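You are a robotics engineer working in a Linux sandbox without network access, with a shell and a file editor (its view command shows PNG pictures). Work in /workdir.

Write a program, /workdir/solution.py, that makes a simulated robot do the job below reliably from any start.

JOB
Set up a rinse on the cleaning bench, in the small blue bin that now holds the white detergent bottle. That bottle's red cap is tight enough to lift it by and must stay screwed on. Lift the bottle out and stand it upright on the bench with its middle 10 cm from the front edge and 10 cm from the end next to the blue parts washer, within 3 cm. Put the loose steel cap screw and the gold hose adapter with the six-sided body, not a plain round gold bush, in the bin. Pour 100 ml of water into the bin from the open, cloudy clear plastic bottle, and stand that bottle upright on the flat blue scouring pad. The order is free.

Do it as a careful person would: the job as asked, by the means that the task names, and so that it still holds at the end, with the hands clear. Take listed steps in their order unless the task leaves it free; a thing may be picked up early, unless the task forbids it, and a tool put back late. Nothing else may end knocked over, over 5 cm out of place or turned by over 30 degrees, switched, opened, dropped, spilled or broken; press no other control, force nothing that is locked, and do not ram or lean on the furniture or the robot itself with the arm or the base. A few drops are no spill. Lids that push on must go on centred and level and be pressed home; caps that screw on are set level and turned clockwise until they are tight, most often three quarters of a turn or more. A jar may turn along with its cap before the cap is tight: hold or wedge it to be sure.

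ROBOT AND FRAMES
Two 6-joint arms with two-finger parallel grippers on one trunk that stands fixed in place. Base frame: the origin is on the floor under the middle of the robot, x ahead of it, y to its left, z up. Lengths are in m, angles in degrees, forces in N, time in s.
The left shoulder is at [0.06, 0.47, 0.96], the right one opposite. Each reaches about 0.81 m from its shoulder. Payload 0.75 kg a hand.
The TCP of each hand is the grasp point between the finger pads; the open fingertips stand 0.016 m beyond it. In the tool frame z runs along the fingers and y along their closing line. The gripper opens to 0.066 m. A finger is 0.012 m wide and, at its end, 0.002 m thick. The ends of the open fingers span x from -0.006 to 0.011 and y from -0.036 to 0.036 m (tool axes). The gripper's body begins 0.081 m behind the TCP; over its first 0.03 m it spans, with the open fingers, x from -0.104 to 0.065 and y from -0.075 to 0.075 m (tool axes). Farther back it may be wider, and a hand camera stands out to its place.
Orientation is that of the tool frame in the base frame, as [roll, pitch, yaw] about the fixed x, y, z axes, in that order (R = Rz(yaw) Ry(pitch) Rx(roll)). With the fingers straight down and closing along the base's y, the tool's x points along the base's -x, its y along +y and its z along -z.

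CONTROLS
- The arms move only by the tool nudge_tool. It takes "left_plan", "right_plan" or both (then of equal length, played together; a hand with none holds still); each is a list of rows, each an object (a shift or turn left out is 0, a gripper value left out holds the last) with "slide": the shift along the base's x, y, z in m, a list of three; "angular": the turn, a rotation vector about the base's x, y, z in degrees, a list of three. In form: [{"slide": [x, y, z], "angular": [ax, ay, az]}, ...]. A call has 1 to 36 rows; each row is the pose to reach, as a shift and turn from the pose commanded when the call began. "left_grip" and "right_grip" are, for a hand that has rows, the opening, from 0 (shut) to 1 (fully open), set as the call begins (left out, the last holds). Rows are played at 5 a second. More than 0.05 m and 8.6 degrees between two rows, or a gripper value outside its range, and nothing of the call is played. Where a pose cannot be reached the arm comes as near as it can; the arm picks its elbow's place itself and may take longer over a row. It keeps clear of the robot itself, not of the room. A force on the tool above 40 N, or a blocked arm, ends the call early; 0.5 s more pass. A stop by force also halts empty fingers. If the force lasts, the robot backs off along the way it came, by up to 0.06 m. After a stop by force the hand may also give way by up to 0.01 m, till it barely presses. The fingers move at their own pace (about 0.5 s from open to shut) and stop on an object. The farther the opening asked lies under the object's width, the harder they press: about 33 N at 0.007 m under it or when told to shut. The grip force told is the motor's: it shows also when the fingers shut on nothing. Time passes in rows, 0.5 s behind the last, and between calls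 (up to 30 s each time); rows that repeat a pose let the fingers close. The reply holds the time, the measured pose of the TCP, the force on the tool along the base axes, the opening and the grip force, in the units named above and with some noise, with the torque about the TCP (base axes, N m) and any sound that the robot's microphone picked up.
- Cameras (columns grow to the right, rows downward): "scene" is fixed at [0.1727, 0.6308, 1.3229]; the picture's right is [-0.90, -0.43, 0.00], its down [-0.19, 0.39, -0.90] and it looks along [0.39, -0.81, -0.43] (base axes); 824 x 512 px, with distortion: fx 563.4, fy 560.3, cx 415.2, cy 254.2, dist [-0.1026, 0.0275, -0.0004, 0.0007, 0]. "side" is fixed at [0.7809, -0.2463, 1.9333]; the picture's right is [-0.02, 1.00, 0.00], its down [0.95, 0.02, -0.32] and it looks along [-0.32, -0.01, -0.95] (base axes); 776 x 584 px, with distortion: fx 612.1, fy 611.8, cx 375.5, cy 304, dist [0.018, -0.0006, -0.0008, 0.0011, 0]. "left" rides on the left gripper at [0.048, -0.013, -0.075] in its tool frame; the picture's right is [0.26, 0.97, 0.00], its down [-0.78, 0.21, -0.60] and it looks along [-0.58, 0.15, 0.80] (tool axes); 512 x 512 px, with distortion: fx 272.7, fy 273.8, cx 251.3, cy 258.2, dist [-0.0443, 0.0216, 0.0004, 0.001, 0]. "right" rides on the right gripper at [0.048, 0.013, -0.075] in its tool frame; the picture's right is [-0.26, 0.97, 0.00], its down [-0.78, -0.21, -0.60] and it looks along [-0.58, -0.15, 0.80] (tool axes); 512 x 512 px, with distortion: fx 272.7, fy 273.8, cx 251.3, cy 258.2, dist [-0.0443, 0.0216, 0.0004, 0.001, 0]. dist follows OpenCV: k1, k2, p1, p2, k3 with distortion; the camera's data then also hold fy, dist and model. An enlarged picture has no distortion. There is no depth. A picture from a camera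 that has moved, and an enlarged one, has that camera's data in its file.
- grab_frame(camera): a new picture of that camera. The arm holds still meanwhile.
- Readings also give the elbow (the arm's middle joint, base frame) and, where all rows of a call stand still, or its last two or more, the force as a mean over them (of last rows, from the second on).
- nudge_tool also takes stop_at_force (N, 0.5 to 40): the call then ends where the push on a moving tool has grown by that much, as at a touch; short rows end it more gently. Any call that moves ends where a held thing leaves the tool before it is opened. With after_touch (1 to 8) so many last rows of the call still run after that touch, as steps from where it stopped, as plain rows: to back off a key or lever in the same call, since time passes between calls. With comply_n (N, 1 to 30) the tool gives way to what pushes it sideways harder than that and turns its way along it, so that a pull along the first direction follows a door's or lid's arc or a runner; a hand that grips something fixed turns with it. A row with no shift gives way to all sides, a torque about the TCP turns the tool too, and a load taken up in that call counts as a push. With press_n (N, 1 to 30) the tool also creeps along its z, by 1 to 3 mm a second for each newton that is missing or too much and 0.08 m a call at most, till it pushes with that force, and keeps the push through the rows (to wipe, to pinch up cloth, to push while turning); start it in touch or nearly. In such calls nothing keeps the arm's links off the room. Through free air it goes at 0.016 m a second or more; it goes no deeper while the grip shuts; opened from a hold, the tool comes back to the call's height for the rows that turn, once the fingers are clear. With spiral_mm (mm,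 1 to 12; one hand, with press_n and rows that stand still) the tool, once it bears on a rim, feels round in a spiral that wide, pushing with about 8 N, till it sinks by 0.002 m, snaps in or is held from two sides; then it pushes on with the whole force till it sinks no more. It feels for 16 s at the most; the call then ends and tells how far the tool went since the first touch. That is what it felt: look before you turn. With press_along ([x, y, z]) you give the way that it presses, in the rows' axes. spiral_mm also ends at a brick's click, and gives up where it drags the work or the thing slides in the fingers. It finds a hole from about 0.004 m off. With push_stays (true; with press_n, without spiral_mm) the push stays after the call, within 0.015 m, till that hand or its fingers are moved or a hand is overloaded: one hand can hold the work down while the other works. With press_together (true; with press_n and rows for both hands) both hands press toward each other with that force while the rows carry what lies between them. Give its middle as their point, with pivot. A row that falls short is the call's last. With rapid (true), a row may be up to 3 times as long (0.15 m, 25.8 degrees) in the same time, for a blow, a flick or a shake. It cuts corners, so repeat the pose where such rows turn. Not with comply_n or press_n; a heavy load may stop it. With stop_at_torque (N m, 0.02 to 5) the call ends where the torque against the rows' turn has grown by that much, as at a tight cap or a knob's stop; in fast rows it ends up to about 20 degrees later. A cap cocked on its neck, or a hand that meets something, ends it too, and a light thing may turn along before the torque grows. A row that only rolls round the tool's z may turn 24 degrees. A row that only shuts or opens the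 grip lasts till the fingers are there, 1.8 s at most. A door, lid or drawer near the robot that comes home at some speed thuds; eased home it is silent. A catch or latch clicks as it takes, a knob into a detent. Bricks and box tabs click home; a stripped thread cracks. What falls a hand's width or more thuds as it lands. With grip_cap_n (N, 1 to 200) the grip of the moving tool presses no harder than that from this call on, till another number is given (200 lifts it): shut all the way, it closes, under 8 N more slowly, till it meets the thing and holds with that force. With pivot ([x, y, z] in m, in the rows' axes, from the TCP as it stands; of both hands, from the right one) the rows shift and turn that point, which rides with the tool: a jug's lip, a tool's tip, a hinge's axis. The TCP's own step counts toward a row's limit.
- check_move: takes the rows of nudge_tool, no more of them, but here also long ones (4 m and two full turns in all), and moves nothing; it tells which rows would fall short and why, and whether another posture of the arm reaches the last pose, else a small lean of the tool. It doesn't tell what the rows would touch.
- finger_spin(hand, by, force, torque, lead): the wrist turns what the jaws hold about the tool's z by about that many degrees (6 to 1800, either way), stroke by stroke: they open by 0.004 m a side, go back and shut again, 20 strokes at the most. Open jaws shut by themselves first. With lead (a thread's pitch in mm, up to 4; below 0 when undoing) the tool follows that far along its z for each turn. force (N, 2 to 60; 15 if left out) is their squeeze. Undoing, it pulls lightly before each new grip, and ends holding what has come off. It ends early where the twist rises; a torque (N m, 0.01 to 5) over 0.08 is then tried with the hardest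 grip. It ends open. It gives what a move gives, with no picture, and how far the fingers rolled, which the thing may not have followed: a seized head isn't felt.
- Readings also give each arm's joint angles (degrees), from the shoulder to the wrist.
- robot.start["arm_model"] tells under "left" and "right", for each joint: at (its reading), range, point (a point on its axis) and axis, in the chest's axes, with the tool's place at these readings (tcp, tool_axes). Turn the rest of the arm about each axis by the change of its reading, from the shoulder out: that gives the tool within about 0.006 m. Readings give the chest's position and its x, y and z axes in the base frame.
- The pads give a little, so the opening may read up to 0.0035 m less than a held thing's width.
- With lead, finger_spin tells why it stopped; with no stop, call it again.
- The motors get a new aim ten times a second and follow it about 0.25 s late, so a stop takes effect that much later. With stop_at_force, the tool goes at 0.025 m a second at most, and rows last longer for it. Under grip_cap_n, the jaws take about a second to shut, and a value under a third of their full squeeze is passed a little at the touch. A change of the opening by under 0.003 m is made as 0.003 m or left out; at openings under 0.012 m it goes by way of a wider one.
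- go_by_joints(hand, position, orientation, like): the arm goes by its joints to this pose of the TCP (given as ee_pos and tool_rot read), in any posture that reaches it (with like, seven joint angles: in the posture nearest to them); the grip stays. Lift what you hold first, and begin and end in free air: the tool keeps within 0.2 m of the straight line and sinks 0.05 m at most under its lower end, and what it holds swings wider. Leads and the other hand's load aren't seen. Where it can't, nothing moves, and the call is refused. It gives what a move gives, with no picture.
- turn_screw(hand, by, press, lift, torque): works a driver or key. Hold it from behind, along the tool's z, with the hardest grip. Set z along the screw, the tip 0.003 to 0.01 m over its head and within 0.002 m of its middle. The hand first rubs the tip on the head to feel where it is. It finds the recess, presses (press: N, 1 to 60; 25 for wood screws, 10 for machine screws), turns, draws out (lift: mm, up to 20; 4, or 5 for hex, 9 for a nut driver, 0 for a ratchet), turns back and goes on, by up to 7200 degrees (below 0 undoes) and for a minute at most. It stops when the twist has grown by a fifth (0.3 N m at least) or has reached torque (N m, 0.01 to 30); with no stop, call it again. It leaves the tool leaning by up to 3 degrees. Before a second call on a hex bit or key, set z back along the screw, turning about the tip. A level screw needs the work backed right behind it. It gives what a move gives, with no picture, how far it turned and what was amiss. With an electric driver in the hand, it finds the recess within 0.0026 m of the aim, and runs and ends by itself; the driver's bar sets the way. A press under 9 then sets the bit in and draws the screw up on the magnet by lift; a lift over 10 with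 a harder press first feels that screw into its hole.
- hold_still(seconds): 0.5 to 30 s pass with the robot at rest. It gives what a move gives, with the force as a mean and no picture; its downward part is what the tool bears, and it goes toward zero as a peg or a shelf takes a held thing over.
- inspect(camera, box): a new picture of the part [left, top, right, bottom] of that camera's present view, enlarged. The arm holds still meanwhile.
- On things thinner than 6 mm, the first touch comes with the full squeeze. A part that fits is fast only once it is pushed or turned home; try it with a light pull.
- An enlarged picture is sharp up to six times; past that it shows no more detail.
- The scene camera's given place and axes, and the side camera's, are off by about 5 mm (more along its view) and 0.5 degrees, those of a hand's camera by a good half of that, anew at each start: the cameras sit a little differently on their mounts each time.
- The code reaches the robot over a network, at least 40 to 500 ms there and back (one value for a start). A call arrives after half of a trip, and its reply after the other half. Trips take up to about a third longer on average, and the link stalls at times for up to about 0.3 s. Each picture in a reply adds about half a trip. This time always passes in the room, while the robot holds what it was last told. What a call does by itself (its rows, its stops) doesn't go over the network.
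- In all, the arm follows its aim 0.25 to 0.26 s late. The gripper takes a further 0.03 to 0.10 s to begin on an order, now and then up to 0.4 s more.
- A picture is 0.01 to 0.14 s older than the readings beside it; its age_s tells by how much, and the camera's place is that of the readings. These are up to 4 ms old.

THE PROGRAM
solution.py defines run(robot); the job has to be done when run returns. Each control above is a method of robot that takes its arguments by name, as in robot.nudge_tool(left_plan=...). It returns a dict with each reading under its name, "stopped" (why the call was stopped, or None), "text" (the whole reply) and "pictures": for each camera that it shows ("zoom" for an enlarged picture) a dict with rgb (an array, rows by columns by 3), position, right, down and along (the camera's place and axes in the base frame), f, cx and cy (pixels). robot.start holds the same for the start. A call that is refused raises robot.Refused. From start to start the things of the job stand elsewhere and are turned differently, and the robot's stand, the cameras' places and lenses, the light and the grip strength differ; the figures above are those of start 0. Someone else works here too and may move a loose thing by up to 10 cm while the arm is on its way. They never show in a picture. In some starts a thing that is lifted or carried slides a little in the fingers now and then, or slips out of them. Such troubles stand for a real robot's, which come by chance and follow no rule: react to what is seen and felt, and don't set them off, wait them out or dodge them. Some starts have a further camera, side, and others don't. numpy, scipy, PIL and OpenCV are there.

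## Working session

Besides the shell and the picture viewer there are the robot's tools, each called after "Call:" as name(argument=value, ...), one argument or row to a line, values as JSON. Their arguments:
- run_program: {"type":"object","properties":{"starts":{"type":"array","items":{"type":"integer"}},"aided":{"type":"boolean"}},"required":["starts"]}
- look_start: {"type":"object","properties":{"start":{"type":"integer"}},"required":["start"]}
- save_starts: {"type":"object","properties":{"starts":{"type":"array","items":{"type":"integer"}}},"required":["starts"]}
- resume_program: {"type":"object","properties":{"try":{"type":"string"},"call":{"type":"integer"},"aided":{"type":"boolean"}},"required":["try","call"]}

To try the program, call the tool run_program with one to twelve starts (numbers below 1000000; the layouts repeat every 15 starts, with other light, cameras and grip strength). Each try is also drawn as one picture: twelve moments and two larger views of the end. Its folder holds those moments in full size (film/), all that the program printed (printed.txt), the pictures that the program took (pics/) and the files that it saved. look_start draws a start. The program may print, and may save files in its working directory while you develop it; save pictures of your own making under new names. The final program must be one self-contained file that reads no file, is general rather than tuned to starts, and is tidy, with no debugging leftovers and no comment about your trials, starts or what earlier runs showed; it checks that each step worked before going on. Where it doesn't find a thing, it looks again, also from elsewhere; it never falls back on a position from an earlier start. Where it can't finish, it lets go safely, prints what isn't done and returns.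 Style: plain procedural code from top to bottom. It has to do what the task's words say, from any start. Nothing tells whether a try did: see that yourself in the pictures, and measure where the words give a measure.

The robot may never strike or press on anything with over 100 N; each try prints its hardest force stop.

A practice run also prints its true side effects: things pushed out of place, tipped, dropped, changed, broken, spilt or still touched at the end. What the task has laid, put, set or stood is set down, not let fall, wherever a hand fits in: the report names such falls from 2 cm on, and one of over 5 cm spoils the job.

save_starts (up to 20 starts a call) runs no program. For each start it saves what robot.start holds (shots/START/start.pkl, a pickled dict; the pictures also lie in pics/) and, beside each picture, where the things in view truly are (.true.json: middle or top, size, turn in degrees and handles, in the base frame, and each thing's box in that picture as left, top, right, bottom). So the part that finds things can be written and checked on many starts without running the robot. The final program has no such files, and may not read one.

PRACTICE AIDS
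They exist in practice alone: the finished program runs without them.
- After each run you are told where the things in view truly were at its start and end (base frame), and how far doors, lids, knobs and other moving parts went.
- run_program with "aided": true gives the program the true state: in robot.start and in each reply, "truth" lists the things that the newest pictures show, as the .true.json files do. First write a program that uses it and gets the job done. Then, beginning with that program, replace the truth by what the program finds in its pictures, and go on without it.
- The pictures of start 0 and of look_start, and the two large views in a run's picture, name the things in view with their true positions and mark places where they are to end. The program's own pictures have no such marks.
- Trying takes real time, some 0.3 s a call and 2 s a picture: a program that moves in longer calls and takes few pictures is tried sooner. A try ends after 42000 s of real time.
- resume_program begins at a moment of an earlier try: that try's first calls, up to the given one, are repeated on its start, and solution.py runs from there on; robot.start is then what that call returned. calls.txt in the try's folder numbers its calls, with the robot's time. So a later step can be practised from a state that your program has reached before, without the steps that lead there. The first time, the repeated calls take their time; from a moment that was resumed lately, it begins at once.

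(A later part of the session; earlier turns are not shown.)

```bash
cd /workdir && ls && wc -l src/*.py dev/*.py && grep -E "SHOT|TILT|POUR|OUTLOOK" runs/015_start3/dev.txt | head -60
```

```text
dev
old
pics
runs
shots
solution.py
src
start0
    10 src/10_head.py
    80 src/20_shapes.py
   330 src/30_vision.py
   123 src/35_find.py
    66 src/40_arm.py
   117 src/45_room.py
   169 src/50_move.py
   113 src/60_handle.py
    33 src/70_steps.py
    38 src/75_water.py
     8 src/90_run.py
    56 dev/common.py
    10 dev/crop.py
    28 dev/exp1.py
    23 dev/exp2.py
    36 dev/explib.py
    62 dev/hook.py
    64 dev/lib0.py
    14 dev/meas.py
    12 dev/mont.py
    50 dev/shapefit.py
    10 dev/show.py
     2 dev/sub.py
    12 dev/summ.py
    17 dev/t_ben.py
     8 dev/t_crop.py
    22 dev/t_ev.py
    13 dev/t_fing.py
    36 dev/t_fing2.py
    42 dev/t_fing3.py
     8 dev/t_fm.py
    12 dev/t_hand0.py
    24 dev/t_hand1.py
    30 dev/t_hand2.py
    16 dev/t_lag.py
    13 dev/t_lay.py
    15 dev/t_map.py
     8 dev/t_model.py
    17 dev/t_obst.py
    35 dev/t_sag.py
    22 dev/t_sag2.py
     9 dev/t_scene.py
    26 dev/t_screw.py
    32 dev/t_screw2.py
    14 dev/t_search.py
    21 dev/t_shape.py
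    31 dev/t_shape2.py
    12 dev/t_unw.py
     3 dev/tr.py
    17 dev/v.py
    51 dev/vis0.py
     2 dev/wraps.py
    45 dev/x_water.py
  2067 total
66 POUR [ 0.4981 -0.0978  0.9603] 18
68 OUTLOOK [-89.2242  20.       0.38  ] 0.019315691840025243
71 SHOT before left wat(490,-79,106|-22|t2) tilt 1.94
73 SHOT before scene wat(490,-79,106|-22|t2) tilt 1.99
78 TILT 83.12096015825831 166.4
79 TILT 82.98758665392583
81 SHOT at 83 left wat(445,34,151|14|t83) tilt 83.07
82 TILT 83.3593864784287 171.3
88 SHOT after 83 left wat(517,-69,89|-22|t7) tilt 7.11
90 SHOT after 83 scene wat(518,-69,89|-22|t7) tilt 7.19
95 TILT 86.40981286765088 197.9
96 TILT 84.29826466967123
98 SHOT at 86 left wat(453,36,150|12|t84) tilt 83.88
99 TILT 84.2867206815965 202.8
105 SHOT after 86 left wat(480,-75,95|-21|t2) tilt 1.75
107 SHOT after 86 scene wat(480,-75,95|-21|t2) tilt 1.75
112 TILT 89.0724368191776 231.2
113 TILT 88.44473635918342
115 SHOT at 89 left wat(451,34,164|16|t89) tilt 88.71
116 TILT 89.0131988915866 238.6
122 SHOT after 89 left wat(484,-61,94|-23|t3) tilt 3.15
124 SHOT after 89 scene wat(485,-61,95|-23|t3) tilt 3.07
129 TILT 92.03187315904056 267.6
130 TILT 90.85255735922995
132 SHOT at 92 left wat(451,33,165|18|t91) tilt 90.91
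133 TILT 91.01719726631173 272.5
139 SHOT after 92 left wat(495,-72,100|-23|t0) tilt 0.46
141 SHOT after 92 scene wat(495,-71,99|-23|t1) tilt 0.51
```

```bash
cd /workdir && cat src/10_head.py src/20_shapes.py src/30_vision.py
```

```text
import itertools

import cv2
import numpy as np
from scipy.spatial.transform import Rotation

UP = np.array([0.0, 0.0, 1.0])
BENCH, SLAB, BIN_FLOOR, PAD_TOP = 0.82, 0.03, 0.003, 0.009
OPEN = 0.066
FAR = 20.0


# ------------------------------------------------------------------ shapes

def turn(vector):
    return Rotation.from_rotvec(vector).as_matrix()


def yawed(degrees):
    return turn(UP * np.radians(degrees))


def heading(axes):
    return np.degrees(np.arctan2(axes[1, 0], axes[0, 0]))


def unit(vector):
    return vector / (np.linalg.norm(vector, axis=-1, keepdims=True) + 1e-12)


def ring(radius, z, sides=32):
    a = np.arange(sides) * 2 * np.pi / sides
    return np.c_[radius * np.cos(a), radius * np.sin(a), np.full(sides, z)]


def lathe(*profile, sides=32):
    return np.vstack([ring(radius, z, sides) for radius, z in profile])


def lying(points, height):
    return points[:, [2, 0, 1]] + UP * height


def oblong(length, width, corner, *heights):
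    a = (np.arange(24) + 0.5) * np.pi / 12
    x = np.sign(np.cos(a)) * (length / 2 - corner) + corner * np.cos(a)
    y = np.sign(np.sin(a)) * (width / 2 - corner) + corner * np.sin(a)
    return np.vstack([np.c_[x, y, np.full(24, z)] for z in heights])


def finger(side, opening, back):
    """One finger in the tool frame, from its tip to so far behind the tip."""
    return np.array([[x, side * (opening / 2 + y), 0.0163 - depth] for depth in (0.0, back)
                     for x in (-0.0013 - 0.11 * depth, 0.0088 + 0.245 * depth) for y in (-0.0005, 0.001 + 0.3 * depth)])


# A tint weighs the colour channels so that the inside of an outline exceeds the outside.
RED, BLUE, GOLD = (1.0, -0.5, -0.5), (-1.0, 0.0, 1.0), (1.0, 0.0, -1.0)
BLACK, PALE, BRIGHT = (-0.3, -0.3, -0.3), (0.4, 0.1, 0.0), (1.5, 1.5, 1.5)

# Each thing, from the middle of its foot: convex solids with their tints, further visible
# rings, the turn in degrees after which it looks the same (0 for round things), and the radius
# that it covers on the bench at the least.
SHAPES = {
    "detergent": dict(
        solids=[(lathe((0.0205, 0.1905), (0.0205, 0.204), (0.0188, 0.206)), RED),
                (lathe((0.0168, 0.174), (0.0168, 0.1905)), None),
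                (lathe((0.032, 0.0), (0.036, 0.005), (0.036, 0.136), (0.0168, 0.174)), None)],
        rings=[], period=0, radius=0.036),
    "water bottle": dict(
        solids=[(lathe((0.036, 0.0), (0.04, 0.007), (0.04, 0.1085), (0.0277, 0.131)), None),
                (lathe((0.0277, 0.131), (0.0277, 0.142)), None)],
        rings=[ring(0.0272, 0.142), ring(0.0277, 0.131)], period=0, radius=0.04),
    "bin": dict(
        solids=[(np.vstack([oblong(0.17, 0.125, 0.013, 0.046, 0.0575), oblong(0.1665, 0.1215, 0.013, 0.06)]), BLUE),
                (np.vstack([oblong(0.152, 0.107, 0.012, 0.046), oblong(0.133, 0.088, 0.012, 0.0)]), BLUE)],
        rings=[], period=180, radius=0.05),
    "pad": dict(solids=[(oblong(0.15, 0.1, 0.006, 0.001, 0.008), BLUE)], rings=[], period=180, radius=0.045),
    "adapter": dict(
        solids=[(lathe((0.0155, 0.0), (0.0155, 0.0103), sides=6), GOLD),
                (lathe((0.0098, 0.0103), (0.0098, 0.0295), (0.0062, 0.0375), sides=16), GOLD)],
        rings=[], period=60, radius=0.013),
    "screw": dict(
        solids=[(lying(lathe((0.0088, -0.023), (0.0088, -0.011), sides=16), 0.009), BRIGHT),
                (lying(lathe((0.0058, -0.011), (0.0055, 0.022), sides=16), 0.008), BRIGHT)],
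        rings=[], period=360, radius=0.008),
    "bench": dict(solids=[], rings=[], period=0),
    "fingers": dict(solids=[(finger(side, OPEN, 0.03), BLACK) for side in (1, -1)], rings=[], period=0),
}
TOGETHER = [{"bin", "detergent"}, {"pad", "water bottle"}]


# ------------------------------------------------------------------ pictures

def view_of(picture):
    """A picture with its camera's data, ready for measuring."""
    return dict(rgb=picture["rgb"], log=np.log(picture["rgb"].astype(np.float32) + 12), blurs={},
                position=np.array(picture["position"], float),
                axes=np.c_[picture["right"], picture["down"], picture["along"]],
                focal=np.array([picture["f"], picture.get("fy", picture["f"])]),
                centre=np.array([picture["cx"], picture["cy"]]),
                dist=picture.get("dist", np.zeros(5)),
                size=np.array(picture["rgb"].shape[1::-1]))


def fixed_view(picture):
    """A view from the scene camera; what is black in it counts as hidden by the robot."""
    view = view_of(picture)
    smooth = cv2.blur(view["rgb"], (3, 3)).astype(np.float32)
    high, low = smooth.max(2), smooth.min(2)
    black = (high < 0.42 * np.percentile(high, 80)) & (high - low < 0.3 * high + 6)
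    black = cv2.morphologyEx(black.astype(np.uint8), cv2.MORPH_OPEN, np.ones((5, 5), np.uint8))
    return dict(view, camera="scene", free=FAR * (1 - cv2.dilate(black, np.ones((9, 9), np.uint8)).astype(np.float32)),
                twists=loose(view["position"], view["axes"]), slots=SLOTS["scene"])


def hand_view(picture, hand, tool, joints, angles, opening):
    """A view from a hand's camera, which errs with the arm's joints and with its mount."""
    view = view_of(picture)
    free = np.full(view["rgb"].shape[:2], FAR, np.float32)
    for side in (1, -1):
        paint(view, free, finger(side, opening, 0.06) @ tool[1].T + tool[0], 0.0, 0.036)
    return dict(view, camera=hand, free=free, angles=np.delete(angles, 2), twists=np.vstack([joints, loose(view["position"], tool[1])]),
                slots=np.r_[SLOTS[hand + " arm"], SLOTS[hand + " camera"]])


def paint(view, image, points, value, margin):
    """Fill the convex outline of the points, grown by the margin (radians)."""
    hull = cv2.convexHull(np.clip(project(view, points), -9000, 9000).astype(np.int32))
    cv2.fillConvexPoly(image, hull, value)
    cv2.polylines(image, [hull], True, value, int(2 * margin * view["focal"][0]) + 1)


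def distance(view, thing):
    return float(np.linalg.norm((thing["foot"] - view["position"])[:2]))


def furnished(view, things):
    """The view, knowing how far each pixel is free of these things."""
    free = np.full_like(view["free"], FAR)
    for thing in sorted(things, key=lambda thing: -distance(view, thing)):
        for hull in hulls(view, thing):
            if ((hull - view["position"]) @ view["axes"][:, 2] > 0).any():
                paint(view, free, hull, FAR / 2 if thing["kind"] == "pad" else distance(view, thing), 0.008)
    return dict(view, free=np.minimum(free, view["free"]))


def project(view, points):
    local = (points - view["position"]) @ view["axes"]
    xy = np.clip(local[..., :2] / np.maximum(local[..., 2:], 1e-3), -3, 3)
    x, y = xy[..., 0], xy[..., 1]
    k1, k2, p1, p2 = view["dist"][:4]
    r = x * x + y * y
    scale = 1 + k1 * r + k2 * r * r
    bent = np.stack([x * scale + 2 * p1 * x * y + p2 * (r + 2 * x * x),
                     y * scale + p1 * (r + 2 * y * y) + 2 * p2 * x * y], -1)
    return view["centre"] + view["focal"] * bent


def sample(image, pixels):
    flat = pixels.astype(np.float32).reshape(-1, pixels.shape[-2], 2)
    values = cv2.remap(image, flat, None, cv2.INTER_LINEAR, borderMode=cv2.BORDER_REPLICATE)
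    return values.reshape(pixels.shape[:-1] + image.shape[2:])


def blurred(view, sigma):
    if sigma not in view["blurs"]:
        view["blurs"][sigma] = cv2.GaussianBlur(view["log"], (0, 0), sigma)
    return view["blurs"][sigma]


def visible(view, thing, pixels):
    """At which pixels nothing hides the thing; whatever is flat needs the bare bench."""
    need = {"screw": FAR - 1, "bench": FAR - 1, "pad": FAR / 4}.get(thing["kind"], distance(view, thing) + 0.02)
    return (sample(view["free"], pixels) > need) & (pixels > 3).all(-1) & (pixels < view["size"] - 4).all(-1)


def placed(thing, points):
    return points @ thing["axes"].T + thing["foot"]


def hulls(view, thing):
    """For each solid of a thing, the corners of its silhouette, in space."""
    result = []
    for points, _ in SHAPES[thing["kind"]]["solids"]:
        points = placed(thing, points)
        rays = unit(points - view["position"])
        ahead = unit(rays.mean(0))
        right = unit(np.cross([0.3, 0.5, 0.8], ahead))
        flat = rays @ np.c_[right, np.cross(ahead, right)] / np.maximum(rays @ ahead, 0.02)[:, None]
        result.append(points[cv2.convexHull((1000 * flat).astype(np.float32), returnPoints=False)[:, 0]])
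    return result


def within(view, hull, points, margin):
    """Which points appear inside a silhouette that is grown by the margin (pixels)."""
    rays = hull - view["position"]
    outward = unit(np.cross(np.roll(rays, -1, 0), rays))
    return (unit(points - view["position"]) @ outward.T).max(-1) < margin / view["focal"][0]


def contours(view, thing):
    """The lines in space at which a thing may show an edge, with their tints."""
    if thing["kind"] == "bench":
        eye = (view["position"] - thing["foot"]) @ thing["axes"]
        run = np.linspace(0.01, 0.5, 25)[:, None]
        return [(placed(thing, run * [0, -1, 0] - UP * SLAB * (eye[0] < 0)), None),
                (placed(thing, run * [1, 0, 0] - UP * SLAB * (eye[1] > 0)), PALE)]
    shape = SHAPES[thing["kind"]]
    loops = [(hull, tint) for hull, (_, tint) in zip(hulls(view, thing), shape["solids"])]
    loops += [(placed(thing, points), None) for points in shape["rings"]]
    return [(np.vstack([points, points[:1]]), tint) for points, tint in loops]


def outline(view, thing, piece):
    """The edges that a thing shows, cut into short pieces: five points each, their normals, and the tints."""
    lines = contours(view, thing)
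    own = [points[:-1] for points, _ in lines[:len(SHAPES[thing["kind"]]["solids"])]]
    pieces = []
    for index, (points, tint) in enumerate(lines):
        pixels = 700 * points if thing["kind"] == "bench" else np.clip(project(view, points), -view["size"], 2 * view["size"])
        run = np.r_[0, np.cumsum(np.linalg.norm(np.diff(pixels, axis=0), axis=1) + 1e-6)]
        count = int(np.clip(run[-1] / piece, 6, 160))
        at = (np.arange(count * 5) + 0.5) * run[-1] / (count * 5)
        side = np.searchsorted(run, at) - 1
        along = points[side + 1] - points[side]
        spots = points[side] + ((at - run[side]) / (run[side + 1] - run[side]))[:, None] * along
        tangent = unit(project(view, spots + 1e-4 * unit(along)) - project(view, spots))
        normals = np.c_[tangent[:, 1], -tangent[:, 0]].reshape(count, 5, 2)
        spots = spots.reshape(count, 5, 3)
        keep = np.ones(count, bool)
        if thing["kind"] == "fingers":
            keep &= (spots[:, 2] - thing["foot"]) @ thing["axes"][:, 2] > -0.005
        for other, hull in enumerate(own):
            if index < len(own) and other != index and (tint is None or lines[other][1] is not None):
                keep &= ~within(view, hull, spots[:, 2], 0.3)
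        pieces.append((spots[keep], normals[keep], np.tile(tint or (0.0, 0.0, 0.0), (keep.sum(), 1))))
    return [np.concatenate(part) for part in zip(*pieces)]


def strength(step, tints):
    """How clearly colour steps across an outline (inside less outside) mark an edge; 1 is just visible."""
    tinted = np.maximum((step * tints).sum(-1), 0) / 0.06
    plain = np.sqrt((step * step).sum(-1)) / 0.02
    return np.where(tints.any(-1), tinted, plain)


def span(view, thing):
    """The side, in pixels, of a square as large as the thing appears."""
    pixels = project(view, np.vstack([points for points, _ in contours(view, thing)]))
    pixels = np.clip(pixels, -view["size"], 2 * view["size"]).astype(np.float32)
    return np.sqrt(cv2.contourArea(cv2.convexHull(pixels))) + 1


def blur_for(view, thing):
    return float(2 ** np.clip(np.round(np.log2(span(view, thing) / 40)), 0, 1 if thing["kind"] == "bench" else 3))


def rate(view, thing, shifts, sigma):
    """The evidence for the thing, shifted by each of the shifts: up to 1, and 0 where it is hidden."""
    points, normals, tints = outline(view, thing, np.clip(span(view, thing) / 7, 3.0, 25.0))
    pixels, normals = project(view, points[:, 2] + shifts[:, None]), normals[:, 2]
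    seen = visible(view, thing, pixels)
    if thing["kind"] == "screw":
        return np.where(seen, shadow_line(view, thing, pixels, normals), 0).mean(1)
    image, normal, tangent = blurred(view, sigma), normals * sigma, normals[:, ::-1] * [-sigma, sigma]
    across = strength(sample(image, pixels - normal) - sample(image, pixels + normal), tints)
    along = sample(image, pixels - tangent) - sample(image, pixels + tangent)
    along = np.maximum(strength(along, tints), strength(-along, tints))
    weight = np.where((tints == RED).all(1), 3.0, 1.0)
    return np.where(seen, across ** 2 / (across ** 2 + 6 * along ** 2 + 1.5) - 0.25, 0) @ weight / weight.sum() / 0.75


def shadow_line(view, thing, pixels, normals):
    """Steel is as grey as the bench: it shows by a dark line round it, with even grey on both sides."""
    millimetre = view["focal"][0] / np.linalg.norm(thing["foot"] - view["position"]) / 1000
    image = blurred(view, float(2 ** np.clip(np.round(np.log2(1.2 * millimetre)), 0, 3)))
    inside, line, outside = [sample(image, pixels + normals * millimetre * offset) for offset in (-5, 0.5, 12)]
    depth = np.minimum(inside.mean(-1), outside.mean(-1)) - line.mean(-1)
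    grey = np.median(outside, 1, keepdims=True)
    tinge = inside - grey - (inside - grey).mean(-1, keepdims=True)
    return np.clip(depth / (0.04 + np.abs(outside - grey).mean(-1) + 0.5 * np.abs(tinge).sum(-1)), -0.5, 1)


def nearest_edges(view, pixels, normals, tints, reach):
    """For each piece of an outline, how far outward its edge lies and how clear that edge is."""
    offsets = np.arange(-reach - 2, reach + 3)
    values = sample(blurred(view, 0.8 if reach < 8 else 1.6), pixels[:, :, None] + offsets[:, None] * normals[:, :, None]).mean(1)
    profile = strength(values[:, :-2] - values[:, 2:], tints[:, None])
    before, peak, after = profile[:, :-2], profile[:, 1:-1], profile[:, 2:]
    offsets = offsets[2:-2]
    clear = peak ** 2 / (peak ** 2 + 0.6) * ((peak >= before) & (peak > after))
    best = (clear * np.sqrt(peak) * np.exp(-(offsets / reach) ** 2)).argmax(1)[:, None]
    before, peak, after, clear = [np.take_along_axis(a, best, 1)[:, 0] for a in (before, peak, after, clear)]
    return offsets[best[:, 0]] + np.clip(0.5 * (before - after) / (before - 2 * peak + after - 1e-9), -0.5, 0.5), clear


# ------------------------------------------------------------------ the map
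#
# The map is one Kalman filter over the errors of both arms' joints, the cameras' mounts and the
# poses of the things, six numbers each. A twist is a point, an axis to turn about and a slide.

DOUBTS = {"left arm": np.radians([1.0, 1.0, 1.2, 2.5, 2.0, 3.0]), "right arm": np.radians([1.0, 1.0, 1.2, 2.5, 2.0, 3.0]),
          "left camera": np.r_[[0.002] * 3, np.radians([0.3] * 3)], "right camera": np.r_[[0.002] * 3, np.radians([0.3] * 3)],
          "scene": np.r_[0.005, 0.005, 0.01, np.radians([0.5] * 3)]}
SLOTS = {name: np.arange(6) + 6 * index for index, name in enumerate(list(DOUBTS) + list(SHAPES))}


def empty_map():
    doubts = np.concatenate(list(DOUBTS.values()) + [np.zeros(6 * len(SHAPES))])
    return dict(errors=np.zeros(len(doubts)), spread=np.diag(doubts ** 2), things={}, angles={})


def suppose(world, kind, foot, axes, doubt, lever=np.zeros(3)):
    """The map with a thing put into it afresh.

    The doubt is sideways and upward (m), tilt and turn (degrees); it holds at the lever's end from the foot.
    """
    spread, slots = world["spread"].copy(), SLOTS[kind]
    root = np.diag(np.r_[doubt[0], doubt[0], doubt[1], np.radians([doubt[2], doubt[2], doubt[3]])])
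    root[:3, 3:] = np.cross(lever, root[3:, 3:]).T
    spread[slots] = spread[:, slots] = 0
    spread[np.ix_(slots, slots)] = root @ root.T
    thing = dict(kind=kind, foot=np.array(foot, float), axes=axes, support=0.0, seen=0.0)
    return dict(world, spread=spread, things={**world["things"], kind: thing})


def forget(world, kind):
    return dict(world, things={name: thing for name, thing in world["things"].items() if name != kind})


def others(world, kind):
    return [thing for name, thing in world["things"].items() if name != kind and kind != "fingers"]


def loose(point, axes):
    """The twists of a body that may slide along these axes and turn about them."""
    return np.array([[point, 0 * axis, axis] for axis in axes.T] + [[point, axis, 0 * axis] for axis in axes.T])


def twisted(point, axes, twists, amounts):
    for (centre, axis, slide), amount in zip(twists[::-1], amounts[::-1]):
        swing = turn(axis * amount)
        point, axes = centre + swing @ (point - centre) + slide * amount, swing @ axes
    return point, axes


def corrected(world, view):
    position, axes = twisted(view["position"], view["axes"], view["twists"], world["errors"][view["slots"]])
    return dict(view, position=position, axes=axes)


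def motion(view, thing, points):
    """How points of a thing move against the camera with each number of the map."""
    result = np.zeros((len(points), 3, 6 * len(SLOTS)))
    for sign, slots, twists in ((-1, view["slots"], view["twists"]), (1, SLOTS[thing["kind"]], loose(thing["foot"], np.eye(3)))):
        result[:, :, slots] = sign * (np.cross(twists[:, 1], points[:, None] - twists[:, 0]) + twists[:, 2]).transpose(0, 2, 1)
    return result


def advanced(world, change):
    things = {kind: dict(thing, foot=thing["foot"] + change[SLOTS[kind][:3]], axes=turn(change[SLOTS[kind][3:]]) @ thing["axes"])
              for kind, thing in world["things"].items()}
    return dict(world, errors=world["errors"] + change, things=things)


def fit(world, view, kinds, reach, start=None):
    """The map after pulling these things onto the edges that lie within reach (pixels) in the view.

    start is a first guess of the change. A thing's "seen" becomes the share of its outline that is in
    the open, its "support" the number of pieces that lie on an edge, and the map's "merit" rates the fit.
    """
    values, vectors = np.linalg.eigh(world["spread"])
    root = (vectors * np.sqrt(np.maximum(values, 0)))[:, values > 1e-12]
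    state = np.zeros(root.shape[1]) if start is None else np.linalg.lstsq(root, start, rcond=None)[0]
    reaches = [reach] + [r for r in (24, 12, 6) if r < reach] + [4, 3, 3]
    for stage, reach in enumerate(reaches, 1):
        result = advanced(world, root @ state)
        now = corrected(result, view)
        if stage in (1, len(reaches) - 2):
            scenes = {kind: furnished(now, others(result, kind)) for kind in kinds}
        rows, misses, weights = [np.zeros((0, len(state)))], [np.zeros(0)], [np.zeros(0)]
        for kind in kinds:
            thing = result["things"][kind]
            thing.update(seen=0.0, support=0.0)
            points, normals, tints = outline(now, thing, np.clip(span(now, thing) / 12, 4, 14))
            pixels = project(now, points)
            seen = visible(scenes[kind], thing, pixels).all(1)
            if seen.sum() < 4:
                continue
            points, normals, tints, pixels = points[seen], normals[seen], tints[seen], pixels[seen]
            miss, clear = nearest_edges(now, pixels, normals, tints, int(reach))
            thing.update(seen=seen.mean(), support=float(np.sum(clear * np.exp(-(miss / 1.6) ** 2))))
            slope = np.stack([((project(now, points[:, 2] + 1e-4 * axis) - pixels[:, 2]) * normals[:, 2]).sum(1) / 1e-4
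                              for axis in np.eye(3)], 1)
            rows.append(np.einsum("na,nas->ns", slope, motion(now, thing, points[:, 2])) @ root)
            misses.append(miss)
            weights.append(clear)
        rows, misses, weights = np.vstack(rows), np.concatenate(misses), np.concatenate(weights)
        step = np.zeros(len(state))
        for scale in np.maximum(reach / np.array([1, 2, 3, 4, 4]), 1.2):
            weight = weights / (1 + ((rows @ step - misses) / scale) ** 2) ** 2 / max(1.0, reach / 4) ** 2
            firmness = rows.T @ (rows * weight[:, None]) + np.eye(len(state))
            step = np.linalg.solve(firmness, rows.T @ (weight * misses) - state)
        if stage == len(reaches):
            merit = sum(result["things"][kind]["support"] for kind in kinds) - state @ state / 2
            return dict(result, spread=root @ np.linalg.solve(firmness, root.T), merit=merit)
        state = state + step


def next_view(world, view):
    """The map as it holds for a new picture: a joint's error changes as it turns, and no thing is known quite exactly."""
    play, camera = np.zeros(len(world["errors"])), view["camera"]
    if "angles" in view:
        turned = np.abs(view["angles"] - world["angles"].get(camera, view["angles"]))
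        play[SLOTS[camera + " arm"]] = np.radians(0.1 + 0.009 * turned)
        world = dict(world, angles={**world["angles"], camera: view["angles"]})
    for kind in world["things"]:
        play[SLOTS[kind][:2]] = 0.0003
    return dict(world, spread=world["spread"] + np.diag(play ** 2))
```

```bash
cd /workdir && cat src/35_find.py src/40_arm.py src/45_room.py
```

```text
# ------------------------------------------------------------------ finding things

# The evidence that a thing in full view gives at the least.
PROOF = {"detergent": 0.28, "water bottle": 0.18, "bin": 0.35, "pad": 0.48, "adapter": 0.3, "screw": 0.08, "bench": 0.2}


def grid(low, high, step):
    counts = np.maximum(np.ceil((np.array(high) - low) / step), 1).astype(int)
    axes = [a + (np.arange(n) + 0.5) * (b - a) / n for a, b, n in zip(low, high, counts)]
    return np.stack(np.meshgrid(*axes, indexing="ij"), -1).reshape(-1, len(axes))


def faces(view, point):
    return (point - view["position"]) @ view["axes"][:, 2] > 0.03 and np.abs(project(view, point) / view["size"] - 0.5).max() < 0.8


def evidence(world, view, kind):
    """How much the picture speaks for the thing where the map has it."""
    camera = furnished(corrected(world, view), others(world, kind))
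    return float(rate(camera, world["things"][kind], np.zeros((1, 3)), 1.0)[0])


def search(world, views, kind, low, high, height):
    """Look for a thing that stands at a height within a rectangle. Returns the map with the best find, and the summed evidence."""
    period = SHAPES[kind]["period"]
    apart = [thing for thing in others(world, kind) if "bench" not in (kind, thing["kind"]) and {kind, thing["kind"]} not in TOGETHER]
    cameras = [furnished(corrected(world, view), others(world, kind)) for view in views]
    tiles = grid(low, high, 0.09)
    half = tiles[0] - low
    trials = []
    for tile, yaw in itertools.product(tiles, np.arange(0, period or 1, 10 if period == 180 else 20)):
        thing = dict(kind=kind, foot=np.r_[tile, height], axes=yawed(yaw))
        facing = [(view, blur_for(view, thing)) for view in cameras if kind == "bench" or faces(view, thing["foot"] + 0.02 * UP)]
        if not facing:
            continue
        step = np.mean([1.6 * blur * np.linalg.norm(thing["foot"] - view["position"]) / view["focal"][0] for view, blur in facing])
        shifts = grid(np.r_[-half, 0], np.r_[half, 0], max(step, 0.0025))
        scores = sum(rate(view, thing, shifts, blur) for view, blur in facing)
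        for other in apart:
            gap = np.linalg.norm((thing["foot"] + shifts - other["foot"])[:, :2], axis=1)
            scores[gap < SHAPES[kind]["radius"] + SHAPES[other["kind"]]["radius"]] = -1
        trials.append((scores.max(), thing["foot"] + shifts[scores.argmax()], thing["axes"]))
    finds, tried = [(world, 0.0)], []
    for _, foot, axes in sorted(trials, key=lambda trial: -trial[0]):
        if len(tried) < 5 and sum(np.linalg.norm(foot - earlier) < 0.012 for earlier in tried) < 2:
            tried.append(foot)
            trial, score = suppose(world, kind, foot, axes, [0.03, 0.0005, 0.1, 10 if period else 1]), 0.0
            for view in views:
                trial = fit(next_view(trial, view), view, list(trial["things"]), max(4 * blur_for(view, trial["things"][kind]), 6))
                score += evidence(trial, view, kind)
            finds.append((trial, score))
    return max(finds, key=lambda find: find[1])


def first_guesses(world, view):
    """Changes of the map that spread a large, ill-known thing over where it may appear, and their spacing in pixels."""
    now, shown = corrected(world, view), []
    for thing in world["things"].values():
        points = outline(now, thing, 12)[0][:, 2]
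        points = points[visible(now, thing, project(now, points)[None])[0]]
        if len(points) > 2 and thing["kind"] != "bench":
            middle = points.mean(0)
            slope = (project(now, middle + 1e-4 * np.eye(3)) - project(now, middle)).T / 1e-4 @ motion(now, thing, middle[None])[0]
            shown.append((len(points) * np.trace(slope @ world["spread"] @ slope.T), slope))
    if not shown:
        return [None], 8
    slope = max(shown, key=lambda item: item[0])[1]
    doubt = slope @ world["spread"] @ slope.T
    step = max(8.0, 0.8 * np.sqrt(np.linalg.eigvalsh(doubt)[-1]))
    offsets = step * np.array(list(itertools.product(range(-3, 4), repeat=2)))
    pulls = offsets @ np.linalg.inv(doubt)
    return pulls[(pulls * offsets).sum(1) < 7] @ slope @ world["spread"], step


def track(world, view, sure=()):
    """The map after a new picture, the things that it confirms, and those that it should show but does not."""
    world, kinds, missed = next_view(world, view), list(world["things"]), []
    starts, step = first_guesses(world, view)
    while True:
        trial = max((fit(world, view, kinds, 1.2 * step, start) for start in starts), key=lambda trial: trial["merit"])
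        seen = {kind: trial["things"][kind]["seen"] for kind in kinds}
        doubtful = [kind for kind in kinds if seen[kind] > 0 and kind not in sure and evidence(trial, view, kind) < PROOF[kind] * seen[kind]]
        if not doubtful:
            return trial, [kind for kind in kinds if trial["things"][kind]["support"] > 5], missed
        kinds = [kind for kind in kinds if kind not in doubtful]
        missed += [kind for kind in doubtful if seen[kind] > 0.4]


def fit_mount(world, view, tool, pictures):
    """Find how a hand's camera sits, from its open fingers; the brightest of several pictures shows them best."""
    view = dict(view, log=np.log(np.max(pictures, 0).astype(np.float32) + 12), blurs={}, free=np.full_like(view["free"], FAR),
                twists=view["twists"][6:], slots=view["slots"][6:])
    trial = fit(suppose(world, "fingers", *tool, [0, 0, 0, 0]), view, ["fingers"], 24)
    return forget(trial, "fingers") if trial["things"]["fingers"]["support"] > 10 else world


def zone(world, kind):
    """The rectangle in which a thing can be at the start, and the height of its foot."""
    things, height = world["things"], BENCH + BIN_FLOOR * (kind == "detergent")
    if kind == "bench":
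        return np.array([0.2, 0.08]), np.array([0.44, 0.42]), height
    if kind == "bin" and "detergent" in things and len(things) == 1:
        return things["detergent"]["foot"][:2] - 0.045, things["detergent"]["foot"][:2] + 0.045, height
    if "bench" in things:
        return things["bench"]["foot"][:2] + [0.0, -0.47], things["bench"]["foot"][:2] + [0.5, 0.0], height
    return np.array([0.26, -0.28]), np.array([0.8, 0.35]), height


def build_map(world, views):
    """Find the coloured things picture by picture, which corrects the cameras, then the faint ones in all at once."""
    for view in views:
        world = track(world, view)[0]
        for kind in ("detergent", "bin", "adapter", "pad"):
            if kind not in world["things"]:
                trial, score = search(world, [view], kind, *zone(world, kind))
                world = trial if score > 0.5 else world
    for kind in ("bench", "detergent", "bin", "pad", "adapter", "water bottle", "screw"):
        if kind not in world["things"]:
            trial, score = search(world, views, kind, *zone(world, kind))
            world = trial if score > 0.9 else world
    return world


# ------------------------------------------------------------------ arm geometry

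SHOULDER = {"left": np.array([0.06, 0.47, 0.96]), "right": np.array([0.06, -0.47, 0.96])}
OTHER = {"left": "right", "right": "left"}
UPPER_ARM, FOREARM, HAND, ELBOW_OFFSET = 0.3059, 0.30, 0.20, 11.31


def aim(yaw, pitch, roll=0.0):
    """Tool axes for fingers that point to the yaw and so many degrees below level."""
    return Rotation.from_euler("ZYZ", [yaw, 90 + pitch, roll], degrees=True).as_matrix()


def bearing(hand, point):
    away = np.asarray(point)[..., :2] - SHOULDER[hand][:2]
    return np.degrees(np.arctan2(away[..., 1], away[..., 0]))


def level(yaw):
    return yawed(yaw)[:, 0]


def postures(hand, points, axes, bend):
    """Elbows, wrists and joint angles for tool poses; bend is +1 with the wrist bent down, -1 up."""
    wrists = points - HAND * axes[:, :, 2]
    arm = wrists - SHOULDER[hand]
    length = np.clip(np.linalg.norm(arm, axis=1), 0.05, UPPER_ARM + FOREARM - 1e-4)
    azimuth = np.arctan2(arm[:, 1], arm[:, 0])
    rise = np.arctan2(arm[:, 2], np.hypot(arm[:, 0], arm[:, 1]))
    upper = rise + np.arccos((length ** 2 + UPPER_ARM ** 2 - FOREARM ** 2) / (2 * length * UPPER_ARM))
    lower = rise - np.arccos((length ** 2 + FOREARM ** 2 - UPPER_ARM ** 2) / (2 * length * FOREARM))
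    elbows = SHOULDER[hand] + UPPER_ARM * np.c_[np.cos(upper) * np.cos(azimuth), np.cos(upper) * np.sin(azimuth), np.sin(upper)]
    local = Rotation.from_euler("ZY", np.c_[azimuth, np.pi / 2 - lower]).as_matrix().transpose(0, 2, 1) @ axes
    twist = np.arctan2(bend * local[:, 1, 2], bend * local[:, 0, 2])
    flex = bend * np.arccos(np.clip(local[:, 2, 2], -1, 1))
    roll = np.arctan2(bend * local[:, 2, 1], -bend * local[:, 2, 0])
    side = 1 if hand == "right" else -1
    lean = np.pi / 2 - upper - np.radians(ELBOW_OFFSET)
    joints = np.c_[side * azimuth, lean, 0 * lean, np.pi / 2 - lower - lean, side * twist, flex, side * roll]
    return elbows, wrists, np.degrees(joints)


def trace(hand, poses, stride, sweep):
    """Tool poses along straight lines through the poses, at most a stride (m) and a sweep (degrees) apart."""
    points, axes = [poses[0][0][None]], [poses[0][1][None]]
    for (start, start_axes), (end, end_axes) in zip(poses, poses[1:]):
        first, last = yawed(-bearing(hand, start)) @ start_axes, yawed(-bearing(hand, end)) @ end_axes
        change = Rotation.from_matrix(last @ first.T).as_rotvec()
        angle = np.degrees(np.linalg.norm(change)) + abs(bearing(hand, end) - bearing(hand, start))
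        count = int(np.ceil(max(np.linalg.norm(end - start) / stride, angle / sweep, 1)))
        share = np.arange(1, count + 1)[:, None] / count
        points.append(start + share * (end - start))
        axes.append(turn(np.radians(bearing(hand, points[-1]))[:, None] * UP) @ turn(share * change) @ first)
    return np.vstack(points), np.vstack(axes)


def joint_twists(model, angles):
    """The axes of an arm's six joints at these angles."""
    chain = np.array([[np.add(point, UP * 0.96), axis, np.zeros(3)] for point, axis in zip(model["point"], model["axis"])])
    amounts = np.radians(np.subtract(angles, model["at"]))
    twists = []
    for index in (0, 1, 3, 4, 5, 6):
        point, axis = twisted(chain[index, 0], chain[index, 1], chain[:index], amounts[:index])
        twists.append([point, axis, np.zeros(3)])
    return np.array(twists)


# ------------------------------------------------------------------ room for the arms

def block(low, high, origin, axes=np.eye(3), rounding=0.0):
    """An upright obstacle: middle, turn, half sizes and the radius of its upright edges."""
    low, high = np.array(low, float), np.array(high, float)
    return np.r_[origin + axes @ (low + high) / 2, np.radians(heading(axes)), (high - low) / 2, rounding]


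def post(origin, radius, bottom, top):
    return block([0, 0, bottom], [0, 0, top], origin, rounding=radius)


def blocks(thing):
    """The obstacles that a thing makes; with the bench come the bath and its bowl, the oven and the washer."""
    foot, axes = thing["foot"], thing["axes"]
    if thing["kind"] == "bench":
        return [block([0.05, -0.76, 0], [0.34, -0.45, 0.118], foot, axes), post(placed(thing, np.array([0.207, -0.6, 0])), 0.118, 0, 0.182),
                block([0.15, -1.3, 0], [0.65, -0.85, 0.43], foot, axes), block([-0.03, 0.13, -0.5], [0.8, 0.9, 0.14], foot, axes)]
    if thing["kind"] == "bin":
        return [block(np.multiply(low, [side, side, 1]), np.multiply(high, [side, side, 1]), foot, axes) for side in (1, -1)
                for low, high in (([0.07, -0.0625, 0], [0.085, 0.0625, 0.06]), ([-0.085, 0.048, 0], [0.085, 0.0625, 0.06]))]
    posts = {"detergent": [(0.036, 0.152), (0.023, 0.206)], "water bottle": [(0.04, 0.122), (0.029, 0.142)],
             "adapter": [(0.015, 0.038)], "screw": [(0.018, 0.018)], "pad": []}[thing["kind"]]
    return [post(foot, radius, 0, top) for radius, top in posts]


def hand_balls(hand, opening):
    """The hand as balls in the tool frame (x, y, z, radius); the ten that make the fingers come first."""
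    fingers = [[0.004 + 0.06 * back, side * (opening / 2 + 0.001 + 0.15 * back), 0.012 - back, 0.005 + 0.17 * back]
               for side in (1, -1) for back in (0.0, 0.012, 0.028, 0.048, 0.07)]
    rail = [[x, y, -0.097, 0.02] for x in (-0.016, 0.016) for y in (-0.057, -0.028, 0.0, 0.028, 0.057)]
    mounts = [[0.048, 0.013 if hand == "right" else -0.013, -0.082, 0.021], [-0.08, 0, -0.105, 0.034], [-0.05, 0, -0.135, 0.025]]
    return np.array(fingers + rail + mounts + [[0, 0, z, 0.043] for z in (-0.13, -0.165, -0.2)])


def load_balls(kind):
    """A held thing as balls in its own frame."""
    if kind in ("adapter", "screw"):
        return np.array([[0, 0, 0.012, 0.018]])
    radius = SHAPES[kind]["radius"]
    sole = np.c_[ring(radius - 0.012, 0.012, 8), np.full(8, 0.012)]
    return np.vstack([sole, [[0, 0, z, radius] for z in np.linspace(0.04, 0.135 if kind == "detergent" else 0.1, 4)]])


def arm_balls(job, hand, points, axes, opening):
    """Middles and radii of the balls that make the hand, the forearm and, last, the load, for each tool pose."""
    elbows, wrists, _ = postures(hand, points, axes, job["bend"][hand])
    local = hand_balls(hand, opening)
    middles = [points[:, None] + local[:, :3] @ axes.transpose(0, 2, 1),
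               wrists[:, None] + np.linspace(0.2, 1, 5)[:, None] * (elbows - wrists)[:, None]]
    radii = [local[:, 3], np.full(5, 0.04)]
    if hand in job["held"]:
        load = job["held"][hand]
        local = load_balls(load["kind"])
        middles.append(points[:, None] + placed(load, local[:, :3]) @ axes.transpose(0, 2, 1))
        radii.append(local[:, 3])
    return np.concatenate(middles, 1), np.concatenate(radii)


def present_balls(job, hand):
    point, axes = tool(job, hand)
    middles, radii = arm_balls(job, hand, point[None], axes[None], job["opening"][hand])
    return middles[0], radii


def obstacles(job, hand, ignore):
    ignore = list(ignore) + [load["kind"] for load in job["held"].values()]
    found = [item for kind, thing in job["map"]["things"].items() if kind not in ignore for item in blocks(thing)]
    return found + [post(middle, radius + 0.01, -radius, radius) for middle, radius in zip(*present_balls(job, OTHER[hand]))]


def gaps(points, barriers):
    """How far each point is from the nearest obstacle; negative inside one."""
    nearest = np.full(points.shape[:-1], FAR)
    for x, y, z, yaw, half_x, half_y, half_z, rounding in barriers:
        local = np.abs((points - [x, y, z]) @ turn(UP * yaw)) - np.abs([half_x, half_y, half_z])
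        aside = np.hypot(np.maximum(local[..., 0], 0), np.maximum(local[..., 1], 0)) + np.minimum(local[..., :2].max(-1), 0) - rounding
        gap = np.hypot(np.maximum(aside, 0), np.maximum(local[..., 2], 0)) + np.minimum(np.maximum(aside, local[..., 2]), 0)
        nearest = np.minimum(nearest, gap)
    return nearest


def margins(job, hand, points, axes, ignore=(), opening=None):
    """For each tool pose, the room (m) to the nearest obstacle or to the arm's own limits."""
    middles, radii = arm_balls(job, hand, points, axes, opening or job["opening"][hand])
    room = np.minimum((middles[:, 10:26, 2] - radii[10:26]).min(1) - BENCH, (gaps(middles, obstacles(job, hand, ignore)) - radii).min(1))
    _, wrists, joints = postures(hand, points, axes, job["bend"][hand])
    bend = np.abs(joints[:, 5])
    limits = np.min([bend - 8, (116 if job["bend"][hand] > 0 else 102) - bend, 170 - np.abs(joints[:, [4, 6]]).max(1),
                     68 - joints[:, 1], 170 - joints[:, 3]], 0)
    return np.min([room, 0.003 * limits, 0.7 * (0.602 - np.linalg.norm(wrists - SHOULDER[hand], axis=1))], 0)


def rate_paths(job, hand, paths, ignore=(), opening=None):
    """For each list of tool poses, the least room along it and a cost that grows with tightness and length."""
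    traced = [trace(hand, path, 0.02, 8) if len(path) > 1 else (path[0][0][None], path[0][1][None]) for path in paths]
    room = margins(job, hand, np.vstack([points for points, _ in traced]), np.vstack([axes for _, axes in traced]), ignore, opening)
    parts = np.split(room, np.cumsum([len(points) for points, _ in traced])[:-1])
    return np.array([part.min() for part in parts]), np.array([(0.25 + np.maximum(1 - part / 0.035, 0) ** 2 * 4).sum() for part in parts])


def route(job, hand, start, goal, ignore=()):
    """Tool poses that lead to the goal with the most room, and the least room on that way."""
    points, axes = trace(hand, [start, goal], FAR, 2)
    paths = [[start, goal]]
    for height in max(start[0][2], goal[0][2]) + np.array([0.0, 0.04, 0.08, 0.13, 0.19]):
        over_start, over_goal = [(np.r_[point[:2], height], turned) for point, turned in (start, goal)]
        paths += [[start, over_start, over_goal, goal], [start, over_start, goal], [start, over_goal, goal]]
        for shift in grid([-0.2, -0.2], [0.2, 0.2], 0.08):
            via = np.r_[(start[0] + goal[0])[:2] / 2 + shift, height]
            middle = len(points) // 2
            paths.append([start, (via, yawed(bearing(hand, via) - bearing(hand, points[middle])) @ axes[middle]), goal])
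    room, cost = rate_paths(job, hand, paths, ignore)
    best = np.argmin(cost - 1000 * np.minimum(room, 0.008))
    return paths[best][1:], room[best]
```

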